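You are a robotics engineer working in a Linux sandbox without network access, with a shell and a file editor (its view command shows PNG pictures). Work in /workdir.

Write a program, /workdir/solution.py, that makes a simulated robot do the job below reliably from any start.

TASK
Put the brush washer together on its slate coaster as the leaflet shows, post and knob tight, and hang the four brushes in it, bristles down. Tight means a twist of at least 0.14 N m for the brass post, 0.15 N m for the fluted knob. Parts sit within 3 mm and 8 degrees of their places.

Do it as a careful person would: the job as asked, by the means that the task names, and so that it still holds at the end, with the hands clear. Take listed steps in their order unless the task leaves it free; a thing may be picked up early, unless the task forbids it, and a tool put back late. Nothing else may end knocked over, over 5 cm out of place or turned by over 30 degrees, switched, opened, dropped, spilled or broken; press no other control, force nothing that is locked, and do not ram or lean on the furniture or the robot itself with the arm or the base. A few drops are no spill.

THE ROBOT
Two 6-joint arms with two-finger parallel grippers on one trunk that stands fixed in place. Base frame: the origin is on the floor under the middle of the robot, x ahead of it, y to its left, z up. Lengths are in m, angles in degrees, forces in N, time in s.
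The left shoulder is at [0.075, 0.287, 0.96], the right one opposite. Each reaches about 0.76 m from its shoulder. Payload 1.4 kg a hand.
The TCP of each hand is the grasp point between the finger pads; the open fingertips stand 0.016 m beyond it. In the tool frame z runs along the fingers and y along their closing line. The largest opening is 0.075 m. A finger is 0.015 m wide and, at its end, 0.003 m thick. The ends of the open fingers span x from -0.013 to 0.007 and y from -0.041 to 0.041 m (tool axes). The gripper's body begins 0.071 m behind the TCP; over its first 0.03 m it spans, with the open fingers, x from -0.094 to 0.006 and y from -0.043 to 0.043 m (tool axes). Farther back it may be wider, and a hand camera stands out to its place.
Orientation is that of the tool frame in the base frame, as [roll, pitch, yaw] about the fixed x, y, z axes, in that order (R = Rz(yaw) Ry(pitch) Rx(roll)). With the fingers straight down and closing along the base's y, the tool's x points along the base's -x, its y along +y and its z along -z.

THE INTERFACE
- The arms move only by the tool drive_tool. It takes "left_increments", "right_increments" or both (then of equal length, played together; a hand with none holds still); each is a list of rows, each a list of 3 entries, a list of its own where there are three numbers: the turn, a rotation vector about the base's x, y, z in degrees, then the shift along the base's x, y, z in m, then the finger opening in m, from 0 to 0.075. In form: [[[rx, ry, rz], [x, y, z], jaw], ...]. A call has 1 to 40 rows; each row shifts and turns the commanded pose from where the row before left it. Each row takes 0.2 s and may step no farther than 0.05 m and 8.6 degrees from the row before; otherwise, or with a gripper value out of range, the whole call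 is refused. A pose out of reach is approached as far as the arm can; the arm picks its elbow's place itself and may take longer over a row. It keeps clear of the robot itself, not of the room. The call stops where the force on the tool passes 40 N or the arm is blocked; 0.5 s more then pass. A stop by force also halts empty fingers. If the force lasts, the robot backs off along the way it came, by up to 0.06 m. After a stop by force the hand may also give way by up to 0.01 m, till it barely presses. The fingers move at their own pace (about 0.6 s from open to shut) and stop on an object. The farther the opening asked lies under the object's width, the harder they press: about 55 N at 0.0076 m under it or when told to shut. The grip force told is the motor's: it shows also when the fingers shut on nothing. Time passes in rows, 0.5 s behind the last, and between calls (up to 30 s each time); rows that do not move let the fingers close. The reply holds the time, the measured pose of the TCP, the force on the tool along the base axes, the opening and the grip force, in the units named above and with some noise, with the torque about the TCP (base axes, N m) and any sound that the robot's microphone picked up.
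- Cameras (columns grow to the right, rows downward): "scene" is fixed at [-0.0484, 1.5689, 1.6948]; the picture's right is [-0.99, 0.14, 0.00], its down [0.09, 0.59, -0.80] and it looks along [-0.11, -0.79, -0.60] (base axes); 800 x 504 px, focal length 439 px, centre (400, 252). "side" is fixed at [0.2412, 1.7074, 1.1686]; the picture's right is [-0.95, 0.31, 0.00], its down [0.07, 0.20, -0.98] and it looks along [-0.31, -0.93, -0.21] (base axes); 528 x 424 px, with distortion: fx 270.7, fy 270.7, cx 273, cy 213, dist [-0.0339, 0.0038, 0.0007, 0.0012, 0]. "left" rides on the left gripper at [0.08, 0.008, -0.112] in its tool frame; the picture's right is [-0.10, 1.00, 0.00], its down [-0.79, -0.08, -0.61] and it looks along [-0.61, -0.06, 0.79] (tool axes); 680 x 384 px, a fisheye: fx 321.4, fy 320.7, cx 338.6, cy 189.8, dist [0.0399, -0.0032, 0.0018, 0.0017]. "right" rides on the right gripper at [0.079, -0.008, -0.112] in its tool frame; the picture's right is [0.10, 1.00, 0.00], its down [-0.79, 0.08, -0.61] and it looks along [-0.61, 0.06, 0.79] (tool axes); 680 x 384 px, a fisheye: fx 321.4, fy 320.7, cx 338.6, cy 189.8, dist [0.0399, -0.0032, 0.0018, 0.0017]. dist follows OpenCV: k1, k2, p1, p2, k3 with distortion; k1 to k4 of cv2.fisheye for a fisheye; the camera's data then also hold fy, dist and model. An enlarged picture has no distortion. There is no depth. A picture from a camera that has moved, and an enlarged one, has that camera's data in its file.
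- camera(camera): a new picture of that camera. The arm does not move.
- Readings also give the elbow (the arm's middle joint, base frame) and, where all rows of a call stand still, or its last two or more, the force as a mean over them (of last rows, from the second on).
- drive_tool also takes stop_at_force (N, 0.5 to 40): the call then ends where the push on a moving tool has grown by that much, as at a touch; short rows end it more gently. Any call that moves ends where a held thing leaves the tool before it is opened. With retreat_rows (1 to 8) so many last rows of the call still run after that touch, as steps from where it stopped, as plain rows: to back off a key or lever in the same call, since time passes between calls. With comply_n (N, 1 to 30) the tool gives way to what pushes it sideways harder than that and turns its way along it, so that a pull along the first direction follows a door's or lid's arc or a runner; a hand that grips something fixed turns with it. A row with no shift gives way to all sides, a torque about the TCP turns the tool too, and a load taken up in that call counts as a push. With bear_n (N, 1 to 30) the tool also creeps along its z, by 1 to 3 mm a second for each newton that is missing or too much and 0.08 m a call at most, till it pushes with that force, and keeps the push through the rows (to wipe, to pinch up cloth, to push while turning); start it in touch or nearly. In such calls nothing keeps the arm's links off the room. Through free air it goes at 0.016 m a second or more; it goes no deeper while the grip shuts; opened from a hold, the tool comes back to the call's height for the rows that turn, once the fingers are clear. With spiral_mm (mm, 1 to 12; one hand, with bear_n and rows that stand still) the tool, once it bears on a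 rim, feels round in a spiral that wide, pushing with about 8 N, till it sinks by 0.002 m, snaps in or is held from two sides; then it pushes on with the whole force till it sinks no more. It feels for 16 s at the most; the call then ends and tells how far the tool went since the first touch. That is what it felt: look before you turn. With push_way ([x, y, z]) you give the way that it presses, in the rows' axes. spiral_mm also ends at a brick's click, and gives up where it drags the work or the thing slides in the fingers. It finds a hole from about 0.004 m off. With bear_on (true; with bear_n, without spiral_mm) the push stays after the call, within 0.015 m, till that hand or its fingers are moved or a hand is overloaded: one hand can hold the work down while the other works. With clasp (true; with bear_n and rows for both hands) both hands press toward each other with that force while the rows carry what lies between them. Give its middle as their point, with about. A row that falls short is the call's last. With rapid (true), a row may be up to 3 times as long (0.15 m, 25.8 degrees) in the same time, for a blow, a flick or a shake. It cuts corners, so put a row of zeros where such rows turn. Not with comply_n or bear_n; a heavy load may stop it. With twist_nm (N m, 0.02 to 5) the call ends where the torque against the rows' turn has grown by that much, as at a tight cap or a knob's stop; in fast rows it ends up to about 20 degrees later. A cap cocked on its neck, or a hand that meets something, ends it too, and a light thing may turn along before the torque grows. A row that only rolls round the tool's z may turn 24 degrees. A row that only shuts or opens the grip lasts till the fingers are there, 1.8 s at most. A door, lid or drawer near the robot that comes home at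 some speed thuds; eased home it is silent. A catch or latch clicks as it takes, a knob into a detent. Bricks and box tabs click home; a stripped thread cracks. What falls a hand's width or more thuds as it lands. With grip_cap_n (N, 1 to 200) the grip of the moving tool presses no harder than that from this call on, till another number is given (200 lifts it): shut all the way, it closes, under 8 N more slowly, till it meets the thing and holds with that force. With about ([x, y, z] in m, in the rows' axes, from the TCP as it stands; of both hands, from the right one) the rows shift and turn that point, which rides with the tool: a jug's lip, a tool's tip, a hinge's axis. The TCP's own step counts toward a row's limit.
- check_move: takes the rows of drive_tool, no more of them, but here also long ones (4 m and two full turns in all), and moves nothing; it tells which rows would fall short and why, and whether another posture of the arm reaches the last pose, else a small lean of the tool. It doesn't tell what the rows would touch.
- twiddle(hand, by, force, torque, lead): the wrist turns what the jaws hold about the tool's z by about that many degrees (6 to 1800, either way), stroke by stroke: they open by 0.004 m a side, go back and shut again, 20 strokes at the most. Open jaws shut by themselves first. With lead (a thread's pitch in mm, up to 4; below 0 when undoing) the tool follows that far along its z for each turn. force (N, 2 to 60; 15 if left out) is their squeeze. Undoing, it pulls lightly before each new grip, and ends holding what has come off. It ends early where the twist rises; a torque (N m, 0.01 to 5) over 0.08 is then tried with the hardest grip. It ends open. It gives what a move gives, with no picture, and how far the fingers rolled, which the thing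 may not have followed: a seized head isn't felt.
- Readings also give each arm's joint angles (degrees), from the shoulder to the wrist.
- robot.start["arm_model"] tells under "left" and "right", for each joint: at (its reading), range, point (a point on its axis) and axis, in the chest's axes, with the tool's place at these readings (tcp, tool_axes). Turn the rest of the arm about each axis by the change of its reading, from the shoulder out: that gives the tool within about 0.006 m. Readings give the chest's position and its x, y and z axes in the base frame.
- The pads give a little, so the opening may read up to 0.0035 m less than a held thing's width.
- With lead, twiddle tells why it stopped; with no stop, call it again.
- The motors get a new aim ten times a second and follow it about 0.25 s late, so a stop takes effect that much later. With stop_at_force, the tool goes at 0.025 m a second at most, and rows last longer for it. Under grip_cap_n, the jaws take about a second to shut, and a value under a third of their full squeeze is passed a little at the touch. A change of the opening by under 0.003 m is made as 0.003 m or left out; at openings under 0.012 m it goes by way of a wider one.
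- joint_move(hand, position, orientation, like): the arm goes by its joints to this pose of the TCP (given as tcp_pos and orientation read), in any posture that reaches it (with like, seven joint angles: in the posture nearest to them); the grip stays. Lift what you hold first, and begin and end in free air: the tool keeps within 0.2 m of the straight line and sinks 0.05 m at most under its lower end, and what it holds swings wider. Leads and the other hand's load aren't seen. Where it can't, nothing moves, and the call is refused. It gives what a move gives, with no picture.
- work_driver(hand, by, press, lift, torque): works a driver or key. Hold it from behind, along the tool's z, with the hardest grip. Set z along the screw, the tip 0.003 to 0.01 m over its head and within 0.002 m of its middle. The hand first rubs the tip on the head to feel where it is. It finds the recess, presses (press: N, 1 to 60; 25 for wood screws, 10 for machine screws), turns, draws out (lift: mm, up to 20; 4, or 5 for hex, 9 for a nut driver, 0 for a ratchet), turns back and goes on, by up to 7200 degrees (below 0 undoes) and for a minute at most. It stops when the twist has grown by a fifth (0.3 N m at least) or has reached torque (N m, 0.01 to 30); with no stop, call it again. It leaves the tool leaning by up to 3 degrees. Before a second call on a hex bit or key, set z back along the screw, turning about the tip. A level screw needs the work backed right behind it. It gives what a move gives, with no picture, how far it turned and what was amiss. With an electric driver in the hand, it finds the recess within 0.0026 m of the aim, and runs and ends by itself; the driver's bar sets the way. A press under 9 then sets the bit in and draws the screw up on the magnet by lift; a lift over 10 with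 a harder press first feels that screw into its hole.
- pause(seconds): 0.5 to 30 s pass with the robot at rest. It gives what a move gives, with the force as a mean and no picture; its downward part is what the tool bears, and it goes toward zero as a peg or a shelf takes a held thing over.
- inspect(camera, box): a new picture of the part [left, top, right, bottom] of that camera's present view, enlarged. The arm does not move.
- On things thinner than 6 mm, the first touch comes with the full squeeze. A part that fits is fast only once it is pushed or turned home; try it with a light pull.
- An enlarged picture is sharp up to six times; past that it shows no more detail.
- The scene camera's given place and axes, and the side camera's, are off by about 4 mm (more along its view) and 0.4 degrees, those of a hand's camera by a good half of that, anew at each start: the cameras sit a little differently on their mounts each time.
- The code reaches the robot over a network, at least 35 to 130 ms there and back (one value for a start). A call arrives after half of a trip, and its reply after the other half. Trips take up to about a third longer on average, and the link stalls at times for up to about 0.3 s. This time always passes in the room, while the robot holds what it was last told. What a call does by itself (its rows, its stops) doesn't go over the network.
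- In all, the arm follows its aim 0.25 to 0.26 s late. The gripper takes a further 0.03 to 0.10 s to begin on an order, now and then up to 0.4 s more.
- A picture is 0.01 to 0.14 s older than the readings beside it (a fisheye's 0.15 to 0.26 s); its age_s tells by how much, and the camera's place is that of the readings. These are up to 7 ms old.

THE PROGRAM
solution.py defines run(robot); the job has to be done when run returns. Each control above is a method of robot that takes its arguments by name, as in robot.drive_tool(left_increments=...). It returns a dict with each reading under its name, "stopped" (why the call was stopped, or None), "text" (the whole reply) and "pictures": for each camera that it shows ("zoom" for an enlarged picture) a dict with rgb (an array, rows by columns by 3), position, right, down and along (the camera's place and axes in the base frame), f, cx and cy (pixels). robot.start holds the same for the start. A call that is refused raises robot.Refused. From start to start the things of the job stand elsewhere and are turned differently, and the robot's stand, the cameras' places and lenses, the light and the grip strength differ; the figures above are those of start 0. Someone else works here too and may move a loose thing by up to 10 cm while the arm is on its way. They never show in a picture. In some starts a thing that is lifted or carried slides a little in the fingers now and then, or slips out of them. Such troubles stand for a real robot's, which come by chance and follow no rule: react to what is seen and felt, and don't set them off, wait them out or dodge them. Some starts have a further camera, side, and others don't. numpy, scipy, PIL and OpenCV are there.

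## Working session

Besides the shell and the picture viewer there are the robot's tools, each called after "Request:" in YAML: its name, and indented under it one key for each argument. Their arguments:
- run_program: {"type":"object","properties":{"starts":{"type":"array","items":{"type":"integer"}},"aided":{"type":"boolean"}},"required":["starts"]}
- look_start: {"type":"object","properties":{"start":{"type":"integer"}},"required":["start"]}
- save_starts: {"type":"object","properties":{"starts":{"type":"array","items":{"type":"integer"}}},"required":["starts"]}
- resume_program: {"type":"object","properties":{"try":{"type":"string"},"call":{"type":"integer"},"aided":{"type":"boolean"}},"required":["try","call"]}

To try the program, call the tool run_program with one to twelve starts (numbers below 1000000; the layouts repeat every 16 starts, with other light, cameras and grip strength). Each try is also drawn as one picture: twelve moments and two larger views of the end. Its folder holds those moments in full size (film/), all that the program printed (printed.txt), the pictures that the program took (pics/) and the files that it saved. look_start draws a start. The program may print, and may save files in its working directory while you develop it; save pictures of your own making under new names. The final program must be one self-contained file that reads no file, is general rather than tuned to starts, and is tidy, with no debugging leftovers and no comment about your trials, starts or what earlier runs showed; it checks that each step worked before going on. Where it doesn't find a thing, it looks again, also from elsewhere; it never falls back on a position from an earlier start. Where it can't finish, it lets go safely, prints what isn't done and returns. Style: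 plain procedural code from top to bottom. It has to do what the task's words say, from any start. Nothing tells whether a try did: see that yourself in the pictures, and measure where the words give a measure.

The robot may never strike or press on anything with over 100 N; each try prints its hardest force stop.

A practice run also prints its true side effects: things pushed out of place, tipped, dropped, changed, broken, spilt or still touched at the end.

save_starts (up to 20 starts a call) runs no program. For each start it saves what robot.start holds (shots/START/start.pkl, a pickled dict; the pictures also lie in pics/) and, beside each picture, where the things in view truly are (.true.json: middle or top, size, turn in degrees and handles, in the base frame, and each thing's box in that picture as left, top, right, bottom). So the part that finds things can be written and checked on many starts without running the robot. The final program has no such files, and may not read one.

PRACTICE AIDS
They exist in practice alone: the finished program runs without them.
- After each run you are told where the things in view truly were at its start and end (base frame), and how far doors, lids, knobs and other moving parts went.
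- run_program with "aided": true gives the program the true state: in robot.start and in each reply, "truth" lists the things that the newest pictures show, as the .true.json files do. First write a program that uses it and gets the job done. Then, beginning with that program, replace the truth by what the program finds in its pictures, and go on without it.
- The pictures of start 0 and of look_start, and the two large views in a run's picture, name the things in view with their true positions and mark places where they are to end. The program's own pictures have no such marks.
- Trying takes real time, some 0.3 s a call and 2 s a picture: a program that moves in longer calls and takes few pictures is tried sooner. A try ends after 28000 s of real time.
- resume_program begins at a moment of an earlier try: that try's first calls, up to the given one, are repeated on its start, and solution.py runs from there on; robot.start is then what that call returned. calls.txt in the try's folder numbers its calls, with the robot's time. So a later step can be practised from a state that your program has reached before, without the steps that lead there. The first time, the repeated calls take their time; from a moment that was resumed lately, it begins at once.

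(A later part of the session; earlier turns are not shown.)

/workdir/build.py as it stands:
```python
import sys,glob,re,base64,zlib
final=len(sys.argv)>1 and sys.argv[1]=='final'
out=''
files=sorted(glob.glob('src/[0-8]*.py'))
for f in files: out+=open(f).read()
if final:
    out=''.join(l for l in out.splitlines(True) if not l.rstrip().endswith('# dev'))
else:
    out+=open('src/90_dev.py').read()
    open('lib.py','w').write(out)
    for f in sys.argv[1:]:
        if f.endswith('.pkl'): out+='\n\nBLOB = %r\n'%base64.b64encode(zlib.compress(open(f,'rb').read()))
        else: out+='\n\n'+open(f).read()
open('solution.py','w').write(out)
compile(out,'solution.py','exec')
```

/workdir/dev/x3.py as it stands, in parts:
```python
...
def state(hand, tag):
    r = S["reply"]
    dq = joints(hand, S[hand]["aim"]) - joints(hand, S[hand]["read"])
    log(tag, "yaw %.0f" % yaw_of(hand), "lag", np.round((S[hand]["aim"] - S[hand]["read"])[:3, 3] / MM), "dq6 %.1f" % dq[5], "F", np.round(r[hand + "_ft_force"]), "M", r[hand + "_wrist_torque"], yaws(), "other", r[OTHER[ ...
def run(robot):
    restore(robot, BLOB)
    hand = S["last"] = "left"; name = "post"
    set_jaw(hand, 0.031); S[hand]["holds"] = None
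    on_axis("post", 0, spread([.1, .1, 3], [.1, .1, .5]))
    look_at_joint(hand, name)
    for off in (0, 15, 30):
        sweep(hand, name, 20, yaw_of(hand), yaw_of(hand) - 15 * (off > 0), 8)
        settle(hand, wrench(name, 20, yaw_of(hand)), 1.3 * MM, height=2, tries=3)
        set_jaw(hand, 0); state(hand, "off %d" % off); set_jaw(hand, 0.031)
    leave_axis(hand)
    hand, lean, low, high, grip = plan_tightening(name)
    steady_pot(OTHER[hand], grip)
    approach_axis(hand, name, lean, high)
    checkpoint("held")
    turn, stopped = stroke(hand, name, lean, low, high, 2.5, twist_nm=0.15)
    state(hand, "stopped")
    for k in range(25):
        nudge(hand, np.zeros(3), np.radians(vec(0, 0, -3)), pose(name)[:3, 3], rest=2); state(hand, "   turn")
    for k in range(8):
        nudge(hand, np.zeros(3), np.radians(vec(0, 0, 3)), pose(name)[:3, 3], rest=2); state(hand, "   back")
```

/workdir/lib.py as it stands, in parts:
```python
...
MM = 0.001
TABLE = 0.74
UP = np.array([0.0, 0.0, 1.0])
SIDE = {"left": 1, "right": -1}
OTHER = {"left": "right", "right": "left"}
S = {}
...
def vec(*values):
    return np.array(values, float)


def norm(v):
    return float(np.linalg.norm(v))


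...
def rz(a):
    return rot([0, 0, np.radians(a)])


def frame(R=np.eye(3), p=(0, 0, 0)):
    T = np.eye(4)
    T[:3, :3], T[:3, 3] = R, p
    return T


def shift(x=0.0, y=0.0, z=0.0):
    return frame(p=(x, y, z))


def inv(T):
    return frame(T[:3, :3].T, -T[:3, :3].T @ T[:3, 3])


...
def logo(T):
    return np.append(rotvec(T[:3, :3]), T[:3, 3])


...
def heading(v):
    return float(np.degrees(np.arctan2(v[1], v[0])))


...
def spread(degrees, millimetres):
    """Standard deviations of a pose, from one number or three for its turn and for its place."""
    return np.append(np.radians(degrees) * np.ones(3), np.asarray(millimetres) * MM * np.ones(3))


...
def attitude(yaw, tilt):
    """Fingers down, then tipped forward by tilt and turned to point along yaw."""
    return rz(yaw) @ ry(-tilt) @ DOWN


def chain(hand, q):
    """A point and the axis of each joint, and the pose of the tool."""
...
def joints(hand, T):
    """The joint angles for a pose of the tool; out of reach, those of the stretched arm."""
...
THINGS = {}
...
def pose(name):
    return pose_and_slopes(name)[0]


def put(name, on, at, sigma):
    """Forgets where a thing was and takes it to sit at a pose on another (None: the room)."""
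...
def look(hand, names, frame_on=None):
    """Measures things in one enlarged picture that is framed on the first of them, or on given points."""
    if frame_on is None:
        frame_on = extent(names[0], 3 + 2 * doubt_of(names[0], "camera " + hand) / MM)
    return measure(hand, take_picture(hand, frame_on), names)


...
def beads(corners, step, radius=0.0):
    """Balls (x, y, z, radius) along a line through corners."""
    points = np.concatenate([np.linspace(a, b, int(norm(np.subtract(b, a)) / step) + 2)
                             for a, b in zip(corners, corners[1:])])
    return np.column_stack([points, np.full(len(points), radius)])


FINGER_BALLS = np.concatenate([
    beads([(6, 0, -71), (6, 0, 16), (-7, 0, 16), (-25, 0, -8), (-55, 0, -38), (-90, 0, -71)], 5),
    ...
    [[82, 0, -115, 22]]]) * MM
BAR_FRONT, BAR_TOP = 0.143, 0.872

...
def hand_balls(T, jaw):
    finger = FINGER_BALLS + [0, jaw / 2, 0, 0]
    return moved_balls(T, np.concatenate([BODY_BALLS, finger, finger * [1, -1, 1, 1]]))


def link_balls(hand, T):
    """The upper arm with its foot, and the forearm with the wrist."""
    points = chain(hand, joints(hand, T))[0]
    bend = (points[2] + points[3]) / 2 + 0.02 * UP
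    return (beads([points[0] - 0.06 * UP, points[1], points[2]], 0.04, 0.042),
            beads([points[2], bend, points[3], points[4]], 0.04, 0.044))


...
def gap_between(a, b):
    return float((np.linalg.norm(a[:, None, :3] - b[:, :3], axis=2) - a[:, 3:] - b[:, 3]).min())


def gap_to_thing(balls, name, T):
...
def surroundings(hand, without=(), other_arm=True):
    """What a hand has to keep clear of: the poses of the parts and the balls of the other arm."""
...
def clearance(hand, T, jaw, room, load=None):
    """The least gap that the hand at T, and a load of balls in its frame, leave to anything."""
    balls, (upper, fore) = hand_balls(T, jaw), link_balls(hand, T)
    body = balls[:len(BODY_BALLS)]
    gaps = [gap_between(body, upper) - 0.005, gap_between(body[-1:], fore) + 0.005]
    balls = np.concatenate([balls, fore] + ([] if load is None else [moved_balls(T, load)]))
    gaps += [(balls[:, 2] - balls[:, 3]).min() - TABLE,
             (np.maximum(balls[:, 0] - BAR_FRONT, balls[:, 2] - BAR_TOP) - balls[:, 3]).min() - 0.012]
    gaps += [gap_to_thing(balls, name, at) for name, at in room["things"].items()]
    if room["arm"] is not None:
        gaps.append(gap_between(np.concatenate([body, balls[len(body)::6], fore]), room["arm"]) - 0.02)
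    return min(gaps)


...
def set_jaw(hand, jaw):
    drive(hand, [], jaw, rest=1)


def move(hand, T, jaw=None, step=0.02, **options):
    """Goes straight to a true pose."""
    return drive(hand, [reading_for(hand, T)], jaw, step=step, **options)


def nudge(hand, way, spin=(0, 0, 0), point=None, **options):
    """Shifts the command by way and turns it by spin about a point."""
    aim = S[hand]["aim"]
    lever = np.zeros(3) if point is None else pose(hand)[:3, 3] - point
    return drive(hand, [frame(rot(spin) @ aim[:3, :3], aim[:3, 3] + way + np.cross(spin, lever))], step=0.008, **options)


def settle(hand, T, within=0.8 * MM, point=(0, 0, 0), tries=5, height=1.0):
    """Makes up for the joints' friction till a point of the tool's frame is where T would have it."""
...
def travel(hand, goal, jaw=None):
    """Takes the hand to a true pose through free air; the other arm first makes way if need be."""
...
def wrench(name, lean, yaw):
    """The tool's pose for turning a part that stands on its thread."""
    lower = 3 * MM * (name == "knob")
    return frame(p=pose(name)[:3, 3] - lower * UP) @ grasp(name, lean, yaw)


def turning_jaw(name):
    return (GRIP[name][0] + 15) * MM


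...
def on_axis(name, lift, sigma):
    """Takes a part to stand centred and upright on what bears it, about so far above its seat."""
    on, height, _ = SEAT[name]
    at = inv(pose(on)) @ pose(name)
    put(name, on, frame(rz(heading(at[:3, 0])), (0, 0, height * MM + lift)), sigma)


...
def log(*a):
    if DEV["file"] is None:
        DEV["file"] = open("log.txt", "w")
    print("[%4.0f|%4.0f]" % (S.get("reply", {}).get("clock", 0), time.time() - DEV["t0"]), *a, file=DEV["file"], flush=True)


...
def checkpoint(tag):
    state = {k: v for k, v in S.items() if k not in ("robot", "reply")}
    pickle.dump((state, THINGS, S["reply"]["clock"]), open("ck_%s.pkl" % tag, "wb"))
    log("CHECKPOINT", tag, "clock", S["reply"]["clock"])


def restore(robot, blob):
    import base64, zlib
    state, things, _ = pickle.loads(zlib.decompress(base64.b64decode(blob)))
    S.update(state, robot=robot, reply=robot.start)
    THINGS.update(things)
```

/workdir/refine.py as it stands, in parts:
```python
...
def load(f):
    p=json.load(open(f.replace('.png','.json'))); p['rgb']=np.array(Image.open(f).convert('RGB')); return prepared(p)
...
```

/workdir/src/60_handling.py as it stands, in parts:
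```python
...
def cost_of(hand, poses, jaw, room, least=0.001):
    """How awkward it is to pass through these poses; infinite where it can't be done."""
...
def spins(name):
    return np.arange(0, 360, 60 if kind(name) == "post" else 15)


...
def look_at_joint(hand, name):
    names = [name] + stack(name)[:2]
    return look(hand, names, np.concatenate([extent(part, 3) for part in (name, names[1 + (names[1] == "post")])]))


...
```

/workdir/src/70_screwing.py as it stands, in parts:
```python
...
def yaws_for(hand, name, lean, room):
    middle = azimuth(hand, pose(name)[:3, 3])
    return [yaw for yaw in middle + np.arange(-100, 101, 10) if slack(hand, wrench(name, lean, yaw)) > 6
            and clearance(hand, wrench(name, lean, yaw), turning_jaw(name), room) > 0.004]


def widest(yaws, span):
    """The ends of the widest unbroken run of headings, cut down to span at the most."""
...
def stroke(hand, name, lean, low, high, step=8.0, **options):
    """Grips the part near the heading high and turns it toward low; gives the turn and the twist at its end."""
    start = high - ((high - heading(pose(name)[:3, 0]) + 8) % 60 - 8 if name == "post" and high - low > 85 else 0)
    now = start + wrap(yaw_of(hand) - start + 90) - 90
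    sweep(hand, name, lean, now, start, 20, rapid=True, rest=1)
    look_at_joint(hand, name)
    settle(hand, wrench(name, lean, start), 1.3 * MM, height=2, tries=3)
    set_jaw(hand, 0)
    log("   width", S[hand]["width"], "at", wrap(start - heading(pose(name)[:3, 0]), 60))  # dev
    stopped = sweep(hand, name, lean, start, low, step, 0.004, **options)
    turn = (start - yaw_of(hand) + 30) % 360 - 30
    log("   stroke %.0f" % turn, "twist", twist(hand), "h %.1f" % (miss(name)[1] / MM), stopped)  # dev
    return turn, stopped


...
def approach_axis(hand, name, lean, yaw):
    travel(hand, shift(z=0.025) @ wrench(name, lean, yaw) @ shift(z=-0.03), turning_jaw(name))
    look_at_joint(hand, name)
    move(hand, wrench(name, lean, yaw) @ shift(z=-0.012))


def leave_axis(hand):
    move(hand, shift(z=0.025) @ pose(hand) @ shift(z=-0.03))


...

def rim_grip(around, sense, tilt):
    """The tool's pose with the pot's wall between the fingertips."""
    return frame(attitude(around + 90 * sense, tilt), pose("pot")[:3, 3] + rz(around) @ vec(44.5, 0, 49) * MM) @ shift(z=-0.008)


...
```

View /workdir/m.png

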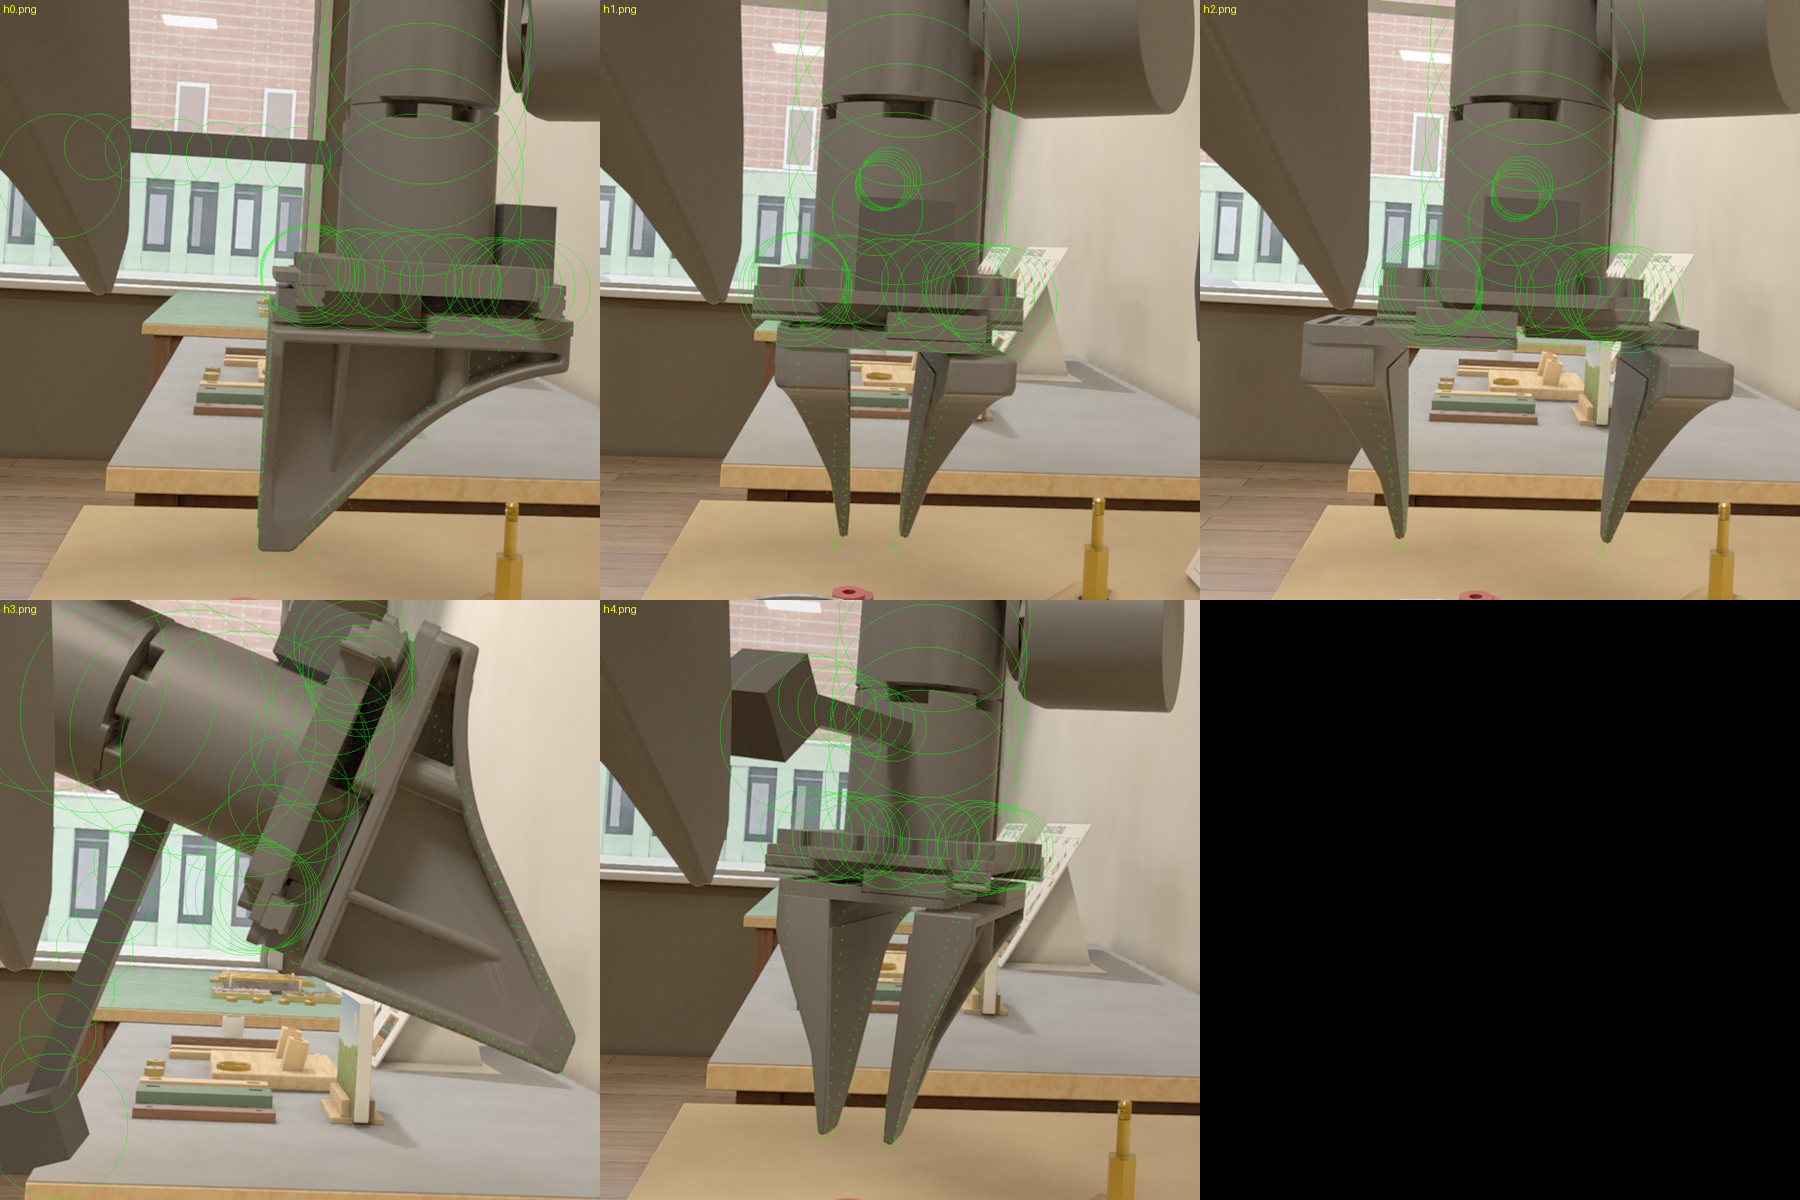

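```bash
cd /workdir && python3 - <<'E'
p='/workdir/src/45_clearance.py'; s=open(p).read()
a=s.index('FINGER_BALLS ='); b=s.index('BAR_FRONT')
s=s[:a]+'''FINGER_SIDE = [(6, 24, -66), (6, 24, -50), (6, 13, -29), (6, 7.5, -12), (6, 2.7, 16), (-7, 2.7, 16), (-28, 8, -8),
               (-45, 13, -27), (-66, 20, -43), (-94, 24, -52), (-94, 24, -66)]
FINGER_BALLS = np.concatenate([beads(FINGER_SIDE, 7), beads([(x, 0, z) for x, _, z in FINGER_SIDE], 7),
                               beads([(-82, 12, -59), (-6, 12, -59)], 13, 12)]) * MM
BODY_BALLS = np.concatenate([
    beads([(x, y, -81) for x, y in ((-83, -33), (-83, 33), (-5, 33), (-5, -33), (-83, -33))], 17, 12),
    beads([(-44, 0, -100), (-44, 0, -172)], 19, 31), beads([(-5, 0, -123), (65, 0, -123)], 15, 9),
    [[-80, 0, -98, 18], [86, 0, -118, 24]]]) * MM
'''+s[b:]
s=s.replace('''    points = np.concatenate([np.linspace(a, b, int(norm(np.subtract(b, a)) / step) + 2)
                             for a, b in zip(corners, corners[1:])])''','''    points = np.concatenate([np.linspace(a, b, int(norm(np.subtract(b, a)) / step) + 1, endpoint=False)
                             for a, b in zip(corners, corners[1:])] + [corners[-1:]])''')
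s=s.replace('''    points = chain(hand, joints(hand, T))[0]
    bend = (points[2] + points[3]) / 2 + 0.02 * UP
    return (beads([points[0] - 0.06 * UP, points[1], points[2]], 0.04, 0.042),
            beads([points[2], bend, points[3], points[4]], 0.04, 0.044))''','''    points, axes, _ = chain(hand, joints(hand, T))
    bend, motor = (points[2] + points[3]) / 2 + 0.02 * UP, points[4] + 0.065 * SIDE[hand] * axes[4]
    return (beads([points[0] - 0.06 * UP, points[1], points[2]], 0.04, 0.042),
            np.concatenate([beads([points[2], bend, points[3]], 0.04, 0.044),
                            beads([points[3], motor, points[4]], 0.03, 0.037)]))''').replace("gap_between(body[-1:], fore) + 0.005]","gap_between(body[-1:], fore)]")
open(p,'w').write(s)
E
python3 build.py; cat > t.py <<'E'
from lib import *
st,TH,_=pickle.load(open('runs/010_start4/ck_t5.pkl','rb')); S.update(st); THINGS.update(TH); S['left']['holds']=None
on_axis('post',0,spread(.1,.1))
put('knob','post',shift(z=.074),spread(0,0)); put('holder','post',shift(z=.052),spread(0,0))
print(len(hand_balls(np.eye(4),0)))
def rim(around,sense,tilt,depth=9):
    t=np.radians(tilt); low=6 if tilt>0 else -7
    back=(depth/np.tan(np.pi/2-t)-depth/np.tan(t))/2*0.8 if tilt>0 else depth/np.tan(np.radians(47)+t)/2*0.8
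    return frame(attitude(around+90*sense,tilt),pose('pot')[:3,3]+rz(around)@vec(44.5,sense*back*np.sign(tilt),56-depth)*MM)@shift(-low*MM,0,-16*MM)
for name in ('post','knob'):
 for tilt in (-30,-20,55,60,65):
  T=rim(0,1,tilt); b=hand_balls(T,.016)
  print(name,'tilt',tilt,'lowest %.0f'%(((b[:,2]-b[:,3]).min()-TABLE)*1e3),'to',[int(gap_to_thing(b,n,pose(n))*1e3) for n in ('pot','post','holder','knob')])
  b=hand_balls(T,.003)
  for lean in (35,50,60,70):
    print('  lean',lean,[int(gap_between(b,hand_balls(wrench(name,lean,y),turning_jaw(name)))*1e3) for y in range(0,360,20)])
E
python3 t.py
```

```text
202
post tilt -30 lowest 63 to [0, 11, -2, 5]
  lean 35 [-8, -18, -18, -12, -9, -15, -27, -36, -37, -27, -21, -13, -28, -18, -18, -14, -9, -10]
  lean 50 [-2, 0, -7, -12, -18, -12, -19, -33, -33, -24, -33, -34, -30, -16, -14, -12, -2, 0]
  lean 60 [3, 12, 2, -4, -11, -23, -18, -31, -31, -20, -23, -32, -40, -35, -18, -10, 0, -2]
  lean 70 [10, 15, 9, 5, -3, -10, -14, -16, -16, -20, -17, -30, -48, -35, -18, -8, -4, 1]
post tilt -20 lowest 63 to [1, 9, 0, 0]
  lean 35 [-8, -7, -11, -13, -9, -13, -23, -25, -22, -20, -16, -15, -37, -19, -15, -17, -10, -12]
  lean 50 [-4, 2, 0, -4, -5, -17, -38, -42, -26, -29, -32, -30, -47, -32, -20, -13, -3, -8]
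  lean 60 [3, 10, 5, -3, -14, -13, -22, -25, -19, -16, -27, -29, -56, -32, -19, -13, -8, -4]
  lean 70 [11, 14, 9, 2, -9, -21, -23, -27, -20, -20, -27, -34, -58, -35, -19, -10, -4, 3]
post tilt 55 lowest 50 to [4, 16, -2, 6]
  lean 35 [-16, -16, -14, -16, -21, -22, -29, -20, -20, -18, -21, -18, -17, -19, -16, -9, -8, -16]
  lean 50 [-10, -17, -19, -17, -20, -28, -33, -38, -30, -18, -21, -19, -16, -7, -2, 1, 1, -3]
  lean 60 [3, -4, -11, -21, -20, -35, -42, -37, -38, -26, -17, -15, -7, -1, 7, 11, 13, 11]
  lean 70 [19, 6, -3, -11, -18, -35, -53, -39, -36, -17, -14, -10, 1, 5, 10, 12, 13, 18]
post tilt 60 lowest 37 to [3, 17, 0, 8]
  lean 35 [-14, -11, -18, -17, -18, -20, -27, -14, -18, -21, -18, -14, -18, -14, -10, -7, -11, -19]
  lean 50 [-8, -12, -15, -13, -19, -25, -32, -29, -22, -18, -19, -14, -8, -6, 3, 5, 7, 0]
  lean 60 [5, -6, -14, -18, -19, -27, -35, -37, -30, -22, -19, -9, -5, 5, 9, 11, 14, 15]
  lean 70 [20, 7, -5, -14, -19, -39, -50, -32, -29, -17, -11, -4, 2, 8, 11, 12, 13, 19]
post tilt 65 lowest 23 to [3, 18, 2, 11]
  lean 35 [-8, -9, -13, -20, -18, -17, -23, -20, -15, -15, -13, -11, -10, -9, -4, -2, -8, -10]
  lean 50 [-3, -4, -8, -14, -19, -25, -28, -22, -21, -19, -17, -8, -6, 0, 8, 11, 13, 4]
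  lean 60 [7, -2, -8, -15, -17, -25, -38, -33, -26, -18, -13, -6, 1, 8, 10, 12, 14, 19]
  lean 70 [21, 7, -6, -18, -17, -38, -41, -31, -25, -14, -9, 1, 6, 10, 11, 12, 14, 20]
knob tilt -30 lowest 63 to [0, 11, -2, 5]
  lean 35 [-9, -18, -16, -16, -17, -28, -26, -25, -25, -25, -29, -17, -25, -20, -18, -9, -3, -1]
  lean 50 [0, 2, -8, -12, -19, -22, -28, -31, -32, -27, -22, -19, -20, -15, -1, -5, -4, 2]
  lean 60 [0, 2, 5, -8, -15, -28, -24, -30, -30, -24, -28, -16, -22, -16, -8, -8, -3, 3]
  lean 70 [0, 2, 9, 3, -13, -25, -26, -17, -17, -26, -26, -24, -30, -27, -14, -7, -1, 3]
knob tilt -20 lowest 63 to [1, 9, 0, 0]
  lean 35 [-10, -4, -4, -6, -15, -26, -18, -15, -23, -20, -9, -13, -31, -13, -7, -9, -4, -2]
  lean 50 [-8, -1, 2, -5, -14, -30, -23, -25, -29, -18, -15, -19, -30, -18, -15, -6, -2, -5]
  lean 60 [-6, 0, 5, -3, -14, -31, -33, -37, -32, -16, -21, -32, -38, -30, -18, -9, -1, -7]
  lean 70 [-6, 0, 7, 0, -15, -25, -28, -32, -28, -19, -27, -37, -54, -40, -19, -7, -1, -9]
knob tilt 55 lowest 50 to [4, 16, -2, 6]
  lean 35 [-6, -9, -7, -5, -11, -24, -24, -10, -8, -15, -11, -7, -9, -7, -10, -3, 0, -8]
  lean 50 [-3, -7, -5, -8, -17, -20, -22, -22, -17, -19, -11, -5, -4, -7, -3, 3, 9, 4]
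  lean 60 [1, -4, -6, -6, -20, -27, -24, -28, -29, -19, -17, -6, -4, -6, 1, 6, 14, 10]
  lean 70 [6, -1, -5, -8, -19, -37, -33, -38, -30, -19, -16, -2, -10, -1, 2, 7, 14, 14]
knob tilt 60 lowest 37 to [3, 17, 0, 8]
  lean 35 [-5, -2, -7, -7, -10, -33, -27, -5, -8, -10, -10, -7, -1, -6, -3, 3, 3, -3]
  lean 50 [-3, -3, -3, -7, -9, -18, -19, -18, -18, -19, -9, -1, -2, -4, 3, 11, 15, 7]
  lean 60 [4, -5, -2, -8, -17, -19, -21, -20, -19, -19, -15, 0, -4, 0, 4, 11, 19, 13]
  lean 70 [10, 0, -8, -7, -18, -30, -29, -32, -22, -19, -13, -5, -3, 3, 5, 12, 19, 17]
knob tilt 65 lowest 23 to [3, 18, 2, 11]
  lean 35 [1, -3, 0, -6, -7, -32, -23, -5, -5, -7, -5, 0, 1, -3, 4, 11, 10, 0]
  lean 50 [3, 4, -1, -7, -12, -19, -16, -12, -15, -10, -9, 2, -1, 2, 8, 16, 20, 10]
  lean 60 [8, 2, 1, -7, -11, -22, -21, -26, -16, -13, -8, 0, 0, 4, 9, 16, 24, 17]
  lean 70 [13, 4, 0, -7, -17, -22, -21, -23, -17, -15, -7, -1, 3, 4, 9, 17, 24, 20]
```

```bash
cd /workdir && python3 - <<'E'
p='/workdir/src/70_screwing.py'; s=open(p).read()
a=s.index('def rim_grip')
s=s[:a]+'''RIM_JAW = 0.04


def on_rim(yaw, tilt):
    """The tool's pose with the lower edges of both fingers resting on the pot's rim."""
    across = np.sqrt(0.046 ** 2 - (RIM_JAW / 2 + 0.002) ** 2)
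    return frame(attitude(yaw, tilt), pose("pot")[:3, 3] + rz(yaw) @ vec(-across, 0, 0.056)) @ shift(-0.006, 0, -0.006)


def arm_balls(hand, T, jaw):
    return np.concatenate([hand_balls(T, jaw), link_balls(hand, T)[1]])


def plan_tightening(name):
    options = []
    for hand in SIDE:
        helper = OTHER[hand]
        room = surroundings(hand, [name], other_arm=False)
        turns = {lean: [(yaw, arm_balls(hand, wrench(name, lean, yaw), turning_jaw(name)))
                        for yaw in yaws_for(hand, name, lean, room)] for lean in (20, 30, 40)}
        room = surroundings(helper, ["pot"], other_arm=False)
        for rest in itertools.product(range(-120, 121, 20), (60, 66)):
            T = on_rim(*rest)
            cost = cost_of(helper, [T, shift(z=-0.008) @ T, shift(z=0.02) @ T @ shift(z=-0.03)], RIM_JAW, room, 0.008)
            if cost < np.inf:
                balls = arm_balls(helper, T, RIM_JAW)
                for lean, turn in turns.items():
                    gaps = [gap_between(balls, other) for _, other in turn]
                    for gap in (0.01, 0.018, 0.028):
                        low, high = widest([yaw for (yaw, _), g in zip(turn, gaps) if g > gap], 90)
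                        if high - low >= 40:
                            options.append((cost + (90 - high + low) / 20 + (0.028 - gap) / 0.006 + lean / 30,
                                            hand, lean, low, high, rest, gap))
    log("tighten", min(options))  # dev
    return min(options)[1:6]


def steady_pot(hand, rest):
    travel(hand, shift(z=0.02) @ on_rim(*rest) @ shift(z=-0.03), RIM_JAW)
    look(hand, ["pot", "coaster"])
    move(hand, shift(z=0.008) @ on_rim(*rest))
    look(hand, ["pot", "coaster"])
    settle(hand, shift(z=0.002) @ on_rim(*rest), 1.5 * MM, tries=3)
    S[hand]["holds"] = "pot"


def free_pot(hand):
    S[hand]["holds"] = None
    move(hand, shift(z=0.02) @ pose(hand) @ shift(z=-0.03))
'''
s=s.replace("high - heading(pose(name)[:3, 0]) + 8","high - heading(pose(name)[:3, 0]) + 38")
open(p,'w').write(s)
p='/workdir/src/60_handling.py'; s=open(p).read()
s=s.replace('np.arange(0, 360, 60 if','np.arange(30, 390, 60 if')
open(p,'w').write(s)
p='/workdir/dev/x3.py'; s=open(p).read()
a=s.index('def run(')
s=s[:a]+'''REC = []
def rec(hand):
    r = S["reply"]; REC.append(dict(hand=hand, aim=S[hand]["aim"], read=S[hand]["read"], F=r[hand + "_mean force"], M=r[hand + "_wrist_torque"], q=r[hand + "_joint angles"]))
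    pickle.dump(REC, open("rec.pkl", "wb"))
def run(robot):
    restore(robot, BLOB)
    hand = S["last"] = "left"; name = "post"
    set_jaw(hand, 0.031); S[hand]["holds"] = None
    on_axis("post", 0, spread([.1, .1, 3], [.1, .1, .5]))
    look_at_joint(hand, name)
    leave_axis(hand)
    hand, lean, low, high, rest = plan_tightening(name)
    helper = OTHER[hand]
    steady_pot(helper, rest)
    checkpoint("rim")
    for k in range(9):
        nudge(helper, vec(0, 0, -0.004), rest=3); state(helper, "press %s" % (logo(inv(on_rim(*rest)) @ pose(helper)) * ([57.3] * 3 + [1000] * 3))); rec(helper)
        if S["reply"][helper + "_mean force"][2] > 11: break
    look(helper, ["pot", "coaster"])
    approach_axis(hand, name, lean, high)
    checkpoint("held")
    turn, stopped = stroke(hand, name, lean, low, high, 2.5, twist_nm=0.15)
    state(hand, "stopped")
    for k in range(14):
        nudge(hand, np.zeros(3), np.radians(vec(0, 0, -3)), pose(name)[:3, 3], rest=2); state(hand, "   turn"); rec(hand); rec(helper)
    for k in range(6):
        nudge(hand, np.zeros(3), np.radians(vec(0, 0, 3)), pose(name)[:3, 3], rest=2); state(hand, "   back"); rec(hand); rec(helper)
'''
open(p,'w').write(s)
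E
python3 build.py dev/x3.py runs/010_start4/ck_t5.pkl
```

```text
(no output)
```

Request:
resume_program:
  try: "010_start4"
  call: 250
  aided: true

```text
start 4: the program ran to its end; ended at 334 s after 50 calls; force stops 0; side effects: bw post is still touched; picture: runs/014_start4/film.png
truly, at the start (base frame, m): slate coaster middle [0.385, 0.06, 0.751], turned -43.0 degrees; steel rinsing pot middle [0.331, 0.241, 0.768], turned 101.0 degrees; sieve plate middle [0.472, 0.268, 0.76], turned 76.0 degrees; brush holder middle [0.361, 0.384, 0.751], turned 165.0 degrees; wash brush middle [0.554, -0.111, 0.76], turned -92.0 degrees; wash brush middle [0.552, -0.154, 0.76], turned -92.0 degrees; wash brush middle [0.55, -0.198, 0.76], turned -92.0 degrees; wash brush middle [0.548, -0.242, 0.76], turned -92.0 degrees; brass post middle [0.522, 0.371, 0.788], turned -130.0 degrees; fluted knob middle [0.601, -0.001, 0.749], turned 171.0 degrees; post block middle [0.522, 0.371, 0.752], turned -130.0 degrees; brush rest middle [0.551, -0.176, 0.751], turned -2.0 degrees
truly, at the end (base frame, m): slate coaster middle [0.385, 0.059, 0.751], turned -43.0 degrees; steel rinsing pot middle [0.385, 0.058, 0.786], turned -162.0 degrees; sieve plate middle [0.384, 0.059, 0.782], turned 148.0 degrees; brush holder middle [0.361, 0.384, 0.751], turned 165.0 degrees; wash brush middle [0.554, -0.111, 0.76], turned -92.0 degrees; wash brush middle [0.552, -0.154, 0.76], turned -92.0 degrees; wash brush middle [0.55, -0.198, 0.76], turned -92.0 degrees; wash brush middle [0.548, -0.242, 0.76], turned -92.0 degrees; brass post middle [0.386, 0.06, 0.844], turned -39.0 degrees; fluted knob middle [0.601, -0.001, 0.749], turned 171.0 degrees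; brush rest middle [0.551, -0.176, 0.751], turned -2.0 degrees; post block middle [0.515, 0.37, 0.752], turned -130.0 degrees; leaflet middle [0.717, 0.271, 0.873], turned -91.0 degrees
```

```bash
cd /workdir && ./lg 014_start4
```

```text
[ 272| 7] tighten ((4.731), 'left', 40, (-126.590), (-36.590), (60, 66), 0.01)
[ 286| 26] CHECKPOINT rim clock 286.5
[ 288| 27] press [ 0.04 0.29 0.01 -1.17 0.39 0.55] yaw 60 lag [-0. 2. -0.] dq6 0.1 F [-0. -2. 0.] M [-0.02, -0.04, 0.03] ([(-15.0, 0), (-139.0, 0), (-43.0, 0)], 124.0) other [0.0, -0.02, 0.02] [1. 1. 0.] 0.04
[ 289| 29] press [-0.05 0.06 -0.08 0.14 0.19 2.13] yaw 60 lag [-1. 1. -3.] dq6 0.1 F [-0. -2. 1.] M [-0.02, -0.01, 0.04] ([(-15.0, 0), (-139.0, 0), (-43.0, 0)], 124.0) other [0.06, -0.03, -0.03] [ 0. -1. -1.] 0.04
[ 291| 31] press [ 0.04 -0.62 -0.23 0.35 -0.59 4.4 ] yaw 60 lag [-2. -0. -6.] dq6 0.1 F [-0. -2. 2.] M [0.0, -0.03, -0.02] ([(-15.0, 0), (-139.0, 0), (-43.0, 0)], 124.0) other [0.03, 0.01, 0.03] [1. 0. 1.] 0.04
[ 292| 33] press [ 0.15 -1.21 -0.43 0.54 -0.78 6. ] yaw 60 lag [-3. -1. -9.] dq6 0.1 F [-0. -0. 3.] M [-0.02, 0.0, 0.01] ([(-15.0, 0), (-139.0, 0), (-43.0, 0)], 124.0) other [0.05, -0.01, 0.04] [ 1. -0. 0.] 0.04
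[ 293| 36] press [ 0.26 -2.05 -0.69 0.71 -1.43 8.28] yaw 60 lag [ -5. -3. -12.] dq6 0.1 F [-2. -2. 4.] M [-0.04, -0.04, -0.03] ([(-15.0, 0), (-139.0, 0), (-43.0, 0)], 124.0) other [0.0, 0.0, 0.0] [2. 1. 1.] 0.04
[ 295| 38] press [ 0.36 -2.77 -0.9 0.52 -1.89 10.54] yaw 60 lag [ -6. -4. -15.] dq6 0.1 F [-2. -3. 5.] M [-0.02, -0.01, -0.03] ([(-15.0, 0), (-139.0, 0), (-43.0, 0)], 124.0) other [0.03, 0.02, 0.01] [-0. 0. 0.] 0.04
[ 296| 40] press [ 0.37 -3.38 -1.08 0.2 -2.91 13.23] yaw 60 lag [ -8. -6. -19.] dq6 0.1 F [-2. -2. 5.] M [-0.07, 0.01, -0.05] ([(-15.0, 0), (-138.0, 0), (-43.0, 0)], 123.0) other [0.04, 0.02, 0.01] [0. 1. 0.] 0.04
[ 298| 42] press [ 0.38 -4.14 -1.35 0.26 -2.78 14.97] yaw 60 lag [ -9. -8. -22.] dq6 0.1 F [-2. -3. 5.] M [-0.01, 0.06, -0.01] ([(-15.0, 0), (-138.0, 0), (-43.0, 0)], 123.0) other [0.03, -0.01, 0.05] [1. 1. 0.] 0.04
[ 299| 44] press [ 0.55 -4.94 -1.39 0.21 -2.73 16.96] yaw 60 lag [-10. -9. -25.] dq6 -0.2 F [-2. -3. 6.] M [-0.05, 0.06, 0.05] ([(-15.0, 0), (-138.0, 0), (-43.0, 0)], 123.0) other [0.03, 0.01, 0.0] [1. 0. 0.] 0.04
[ 305| 59] CHECKPOINT held clock 304.7
[ 309| 68] width 0.015 at -29.850
[ 310| 70] stopped left stopped in row 3 (left hand): the torque grew by the amount asked; the commanded pose is now the measured one [ 2.47 7.15 -14.81]
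[ 310| 70] stroke 1 twist -0.03 h -0.0 stopped in row 3 (left hand): the torque grew by the amount asked; the commanded pose is now the measured one
[ 310| 70] stopped yaw -76 lag [0. 0. 0.] dq6 0.0 F [2. 0. 1.] M [0.17, -0.06, -0.03] ([(-16.0, 0), (-138.0, 0), (-43.0, 0)], 122.0) other [0.07, -0.04, 0.04] [-0. -0. 0.] 0.015
[ 311| 73] turn yaw -78 lag [ 0. -1. 0.] dq6 -1.0 F [-2. 1. -0.] M [-0.04, -0.02, 0.04] ([(-18.0, 0), (-140.0, 0), (-43.0, 0)], 122.0) other [0.09, -0.08, 0.02] [ 0. -1. 2.] 0.015
[ 312| 75] turn yaw -81 lag [ 1. -1. 1.] dq6 -0.8 F [-1. 0. 1.] M [-0.08, -0.03, 0.06] ([(-21.0, 0), (-143.0, 0), (-43.0, 0)], 122.0) other [0.1, -0.09, 0.01] [ 0. -0. 0.] 0.015
[ 313| 77] turn yaw -84 lag [ 0. -2. 1.] dq6 -0.5 F [-2. 1. 0.] M [0.08, -0.05, 0.05] ([(-24.0, 0), (-146.0, 0), (-43.0, 0)], 122.0) other [0.05, -0.1, 0.0] [-0. -0. -0.] 0.015
[ 314| 80] turn yaw -86 lag [ 0. -4. 2.] dq6 -0.6 F [-3. 0. -0.] M [0.04, -0.06, 0.04] ([(-27.0, 0), (-149.0, 0), (-43.0, 0)], 122.0) other [0.05, -0.06, 0.05] [1. 0. 1.] 0.015
[ 316| 82] turn yaw -90 lag [ 0. -4. 3.] dq6 -0.2 F [-3. 1. -1.] M [0.06, -0.14, 0.07] ([(-30.0, 0), (-152.0, 0), (-43.0, 0)], 122.0) other [0.1, -0.09, 0.03] [0. 0. 0.] 0.015
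[ 317| 84] turn yaw -92 lag [ 1. -5. 3.] dq6 -0.7 F [-1. 0. 0.] M [0.12, -0.09, 0.1] ([(-32.0, 1), (-155.0, 1), (-43.0, 0)], 123.0) other [0.09, -0.05, 0.04] [-0. 0. 0.] 0.015
[ 318| 87] turn yaw -95 lag [ 1. -5. 3.] dq6 -0.3 F [-3. 0. 1.] M [0.12, -0.11, 0.07] ([(-35.0, 1), (-158.0, 1), (-43.0, 0)], 123.0) other [0.09, -0.08, 0.0] [-1. -0. -0.] 0.015
[ 319| 89] turn yaw -98 lag [ 1. -5. 4.] dq6 -0.5 F [-1. 1. -0.] M [0.07, -0.04, 0.05] ([(-38.0, 1), (-161.0, 1), (-43.0, 0)], 123.0) other [0.05, -0.06, 0.05] [-0. -0. -0.] 0.015
[ 320| 91] turn yaw -101 lag [ 0. -6. 5.] dq6 -0.4 F [-2. 0. -1.] M [0.08, -0.08, 0.05] ([(-41.0, 1), (-164.0, 1), (-43.0, 0)], 123.0) other [0.06, -0.09, 0.04] [-1. -0. -0.] 0.015
[ 322| 94] turn yaw -104 lag [-0. -6. 5.] dq6 -0.4 F [-5. 1. -0.] M [0.18, -0.13, 0.05] ([(-44.0, 1), (-167.0, 1), (-43.0, 0)], 123.0) other [0.06, -0.08, 0.03] [-0. -1. -0.] 0.015
[ 323| 96] turn yaw -107 lag [ 0. -7. 6.] dq6 -0.3 F [-2. 1. 0.] M [0.13, -0.06, 0.05] ([(-47.0, 2), (-170.0, 2), (-43.0, 0)], 123.0) other [0.04, -0.04, 0.04] [-0. -1. -0.] 0.015
[ 324| 98] turn yaw -110 lag [ 0. -7. 6.] dq6 -0.6 F [-2. 1. 1.] M [0.11, -0.1, 0.03] ([(-50.0, 2), (-173.0, 2), (-43.0, 0)], 123.0) other [0.04, -0.07, 0.0] [0. 0. 0.] 0.015
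[ 325| 101] turn yaw -113 lag [ 0. -7. 6.] dq6 -0.5 F [-5. 1. -1.] M [0.09, -0.02, 0.07] ([(-53.0, 2), (-176.0, 2), (-43.0, 0)], 123.0) other [0.07, -0.06, 0.01] [-0. -1. 0.] 0.015
[ 326| 103] turn yaw -116 lag [ 1. -7. 7.] dq6 -0.3 F [-3. -0. -0.] M [0.06, -0.01, 0.03] ([(-56.0, 2), (-179.0, 2), (-43.0, 0)], 123.0) other [0.04, -0.12, 0.01] [-0. 0. -0.] 0.015
[ 328| 105] back yaw -114 lag [-0. -6. 6.] dq6 0.3 F [ 0. -1. -1.] M [0.09, -0.15, -0.03] ([(-54.0, 2), (-176.0, 2), (-43.0, 0)], 122.0) other [0.06, -0.05, 0.03] [-0. 1. 1.] 0.015
[ 329| 107] back yaw -111 lag [ 0. -6. 6.] dq6 0.6 F [3. 0. 0.] M [0.08, -0.01, 0.0] ([(-51.0, 2), (-174.0, 2), (-43.0, 0)], 123.0) other [0.11, -0.09, 0.02] [-0. 0. -1.] 0.015
[ 330| 110] back yaw -108 lag [ 0. -5. 5.] dq6 0.5 F [2. 0. 0.] M [0.05, -0.09, -0.06] ([(-48.0, 2), (-171.0, 2), (-43.0, 0)], 123.0) other [0.1, -0.06, 0.02] [-0. -0. 0.] 0.015
[ 331| 113] back yaw -105 lag [ 0. -5. 5.] dq6 0.6 F [ 1. -0. 0.] M [0.07, -0.04, -0.03] ([(-45.0, 2), (-168.0, 2), (-43.0, 0)], 123.0) other [0.08, -0.11, 0.01] [-1. -0. 0.] 0.015
[ 332| 114] back yaw -102 lag [ 0. -4. 4.] dq6 0.4 F [2. 1. 0.] M [0.05, -0.07, -0.01] ([(-42.0, 2), (-165.0, 2), (-43.0, 0)], 123.0) other [0.0, -0.01, 0.01] [-0. -0. 2.] 0.015
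[ 334| 117] back yaw -99 lag [ 0. -4. 3.] dq6 0.6 F [3. 0. 1.] M [0.03, -0.01, -0.04] ([(-39.0, 2), (-162.0, 2), (-43.0, 0)], 123.0) other [0.1, -0.07, 0.02] [-0. 0. -0.] 0.015
```

```bash
cd /workdir && ls && wc -l src/*.py dev/*.py && ls runs | tail -20 && ls runs/014_start4
```

```text
build.py
calib1.py
calib2.py
dev
finger.py
kin_explore.py
lay.py
lg
lib.py
lib0.py
m.png
m2.png
m3.png
mont.py
pics
refine.py
runs
shape.py
shape2.py
shots
solution.py
src
start0
t.py
  202 src/10_geometry.py
  122 src/20_filter.py
  143 src/30_shapes.py
  219 src/40_vision.py
   97 src/45_clearance.py
  146 src/50_motion.py
  176 src/60_handling.py
  163 src/70_screwing.py
   73 src/90_dev.py
   37 dev/base0.py
   27 dev/kin0.py
   20 dev/models0.py
   83 dev/vis0.py
   39 dev/x1.py
   28 dev/x2.py
   35 dev/x3.py
   20 dev/x4.py
 1630 total
002_start0
003_start0
004_start0
005_start0
005_start4
005_start9
006_start10
007_start12
007_start4
008_start1
008_start12
008_start4
009_start4
010_start4
011_start4
012_start4
013_start4
014_start4
calls.txt
ck_held.pkl
ck_rim.pkl
film
film.png
fit001.jpg
fit002.jpg
fit003.jpg
fit004.jpg
fit005.jpg
fit006.jpg
log.txt
pics
printed.txt
rec.pkl
solution.py
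```

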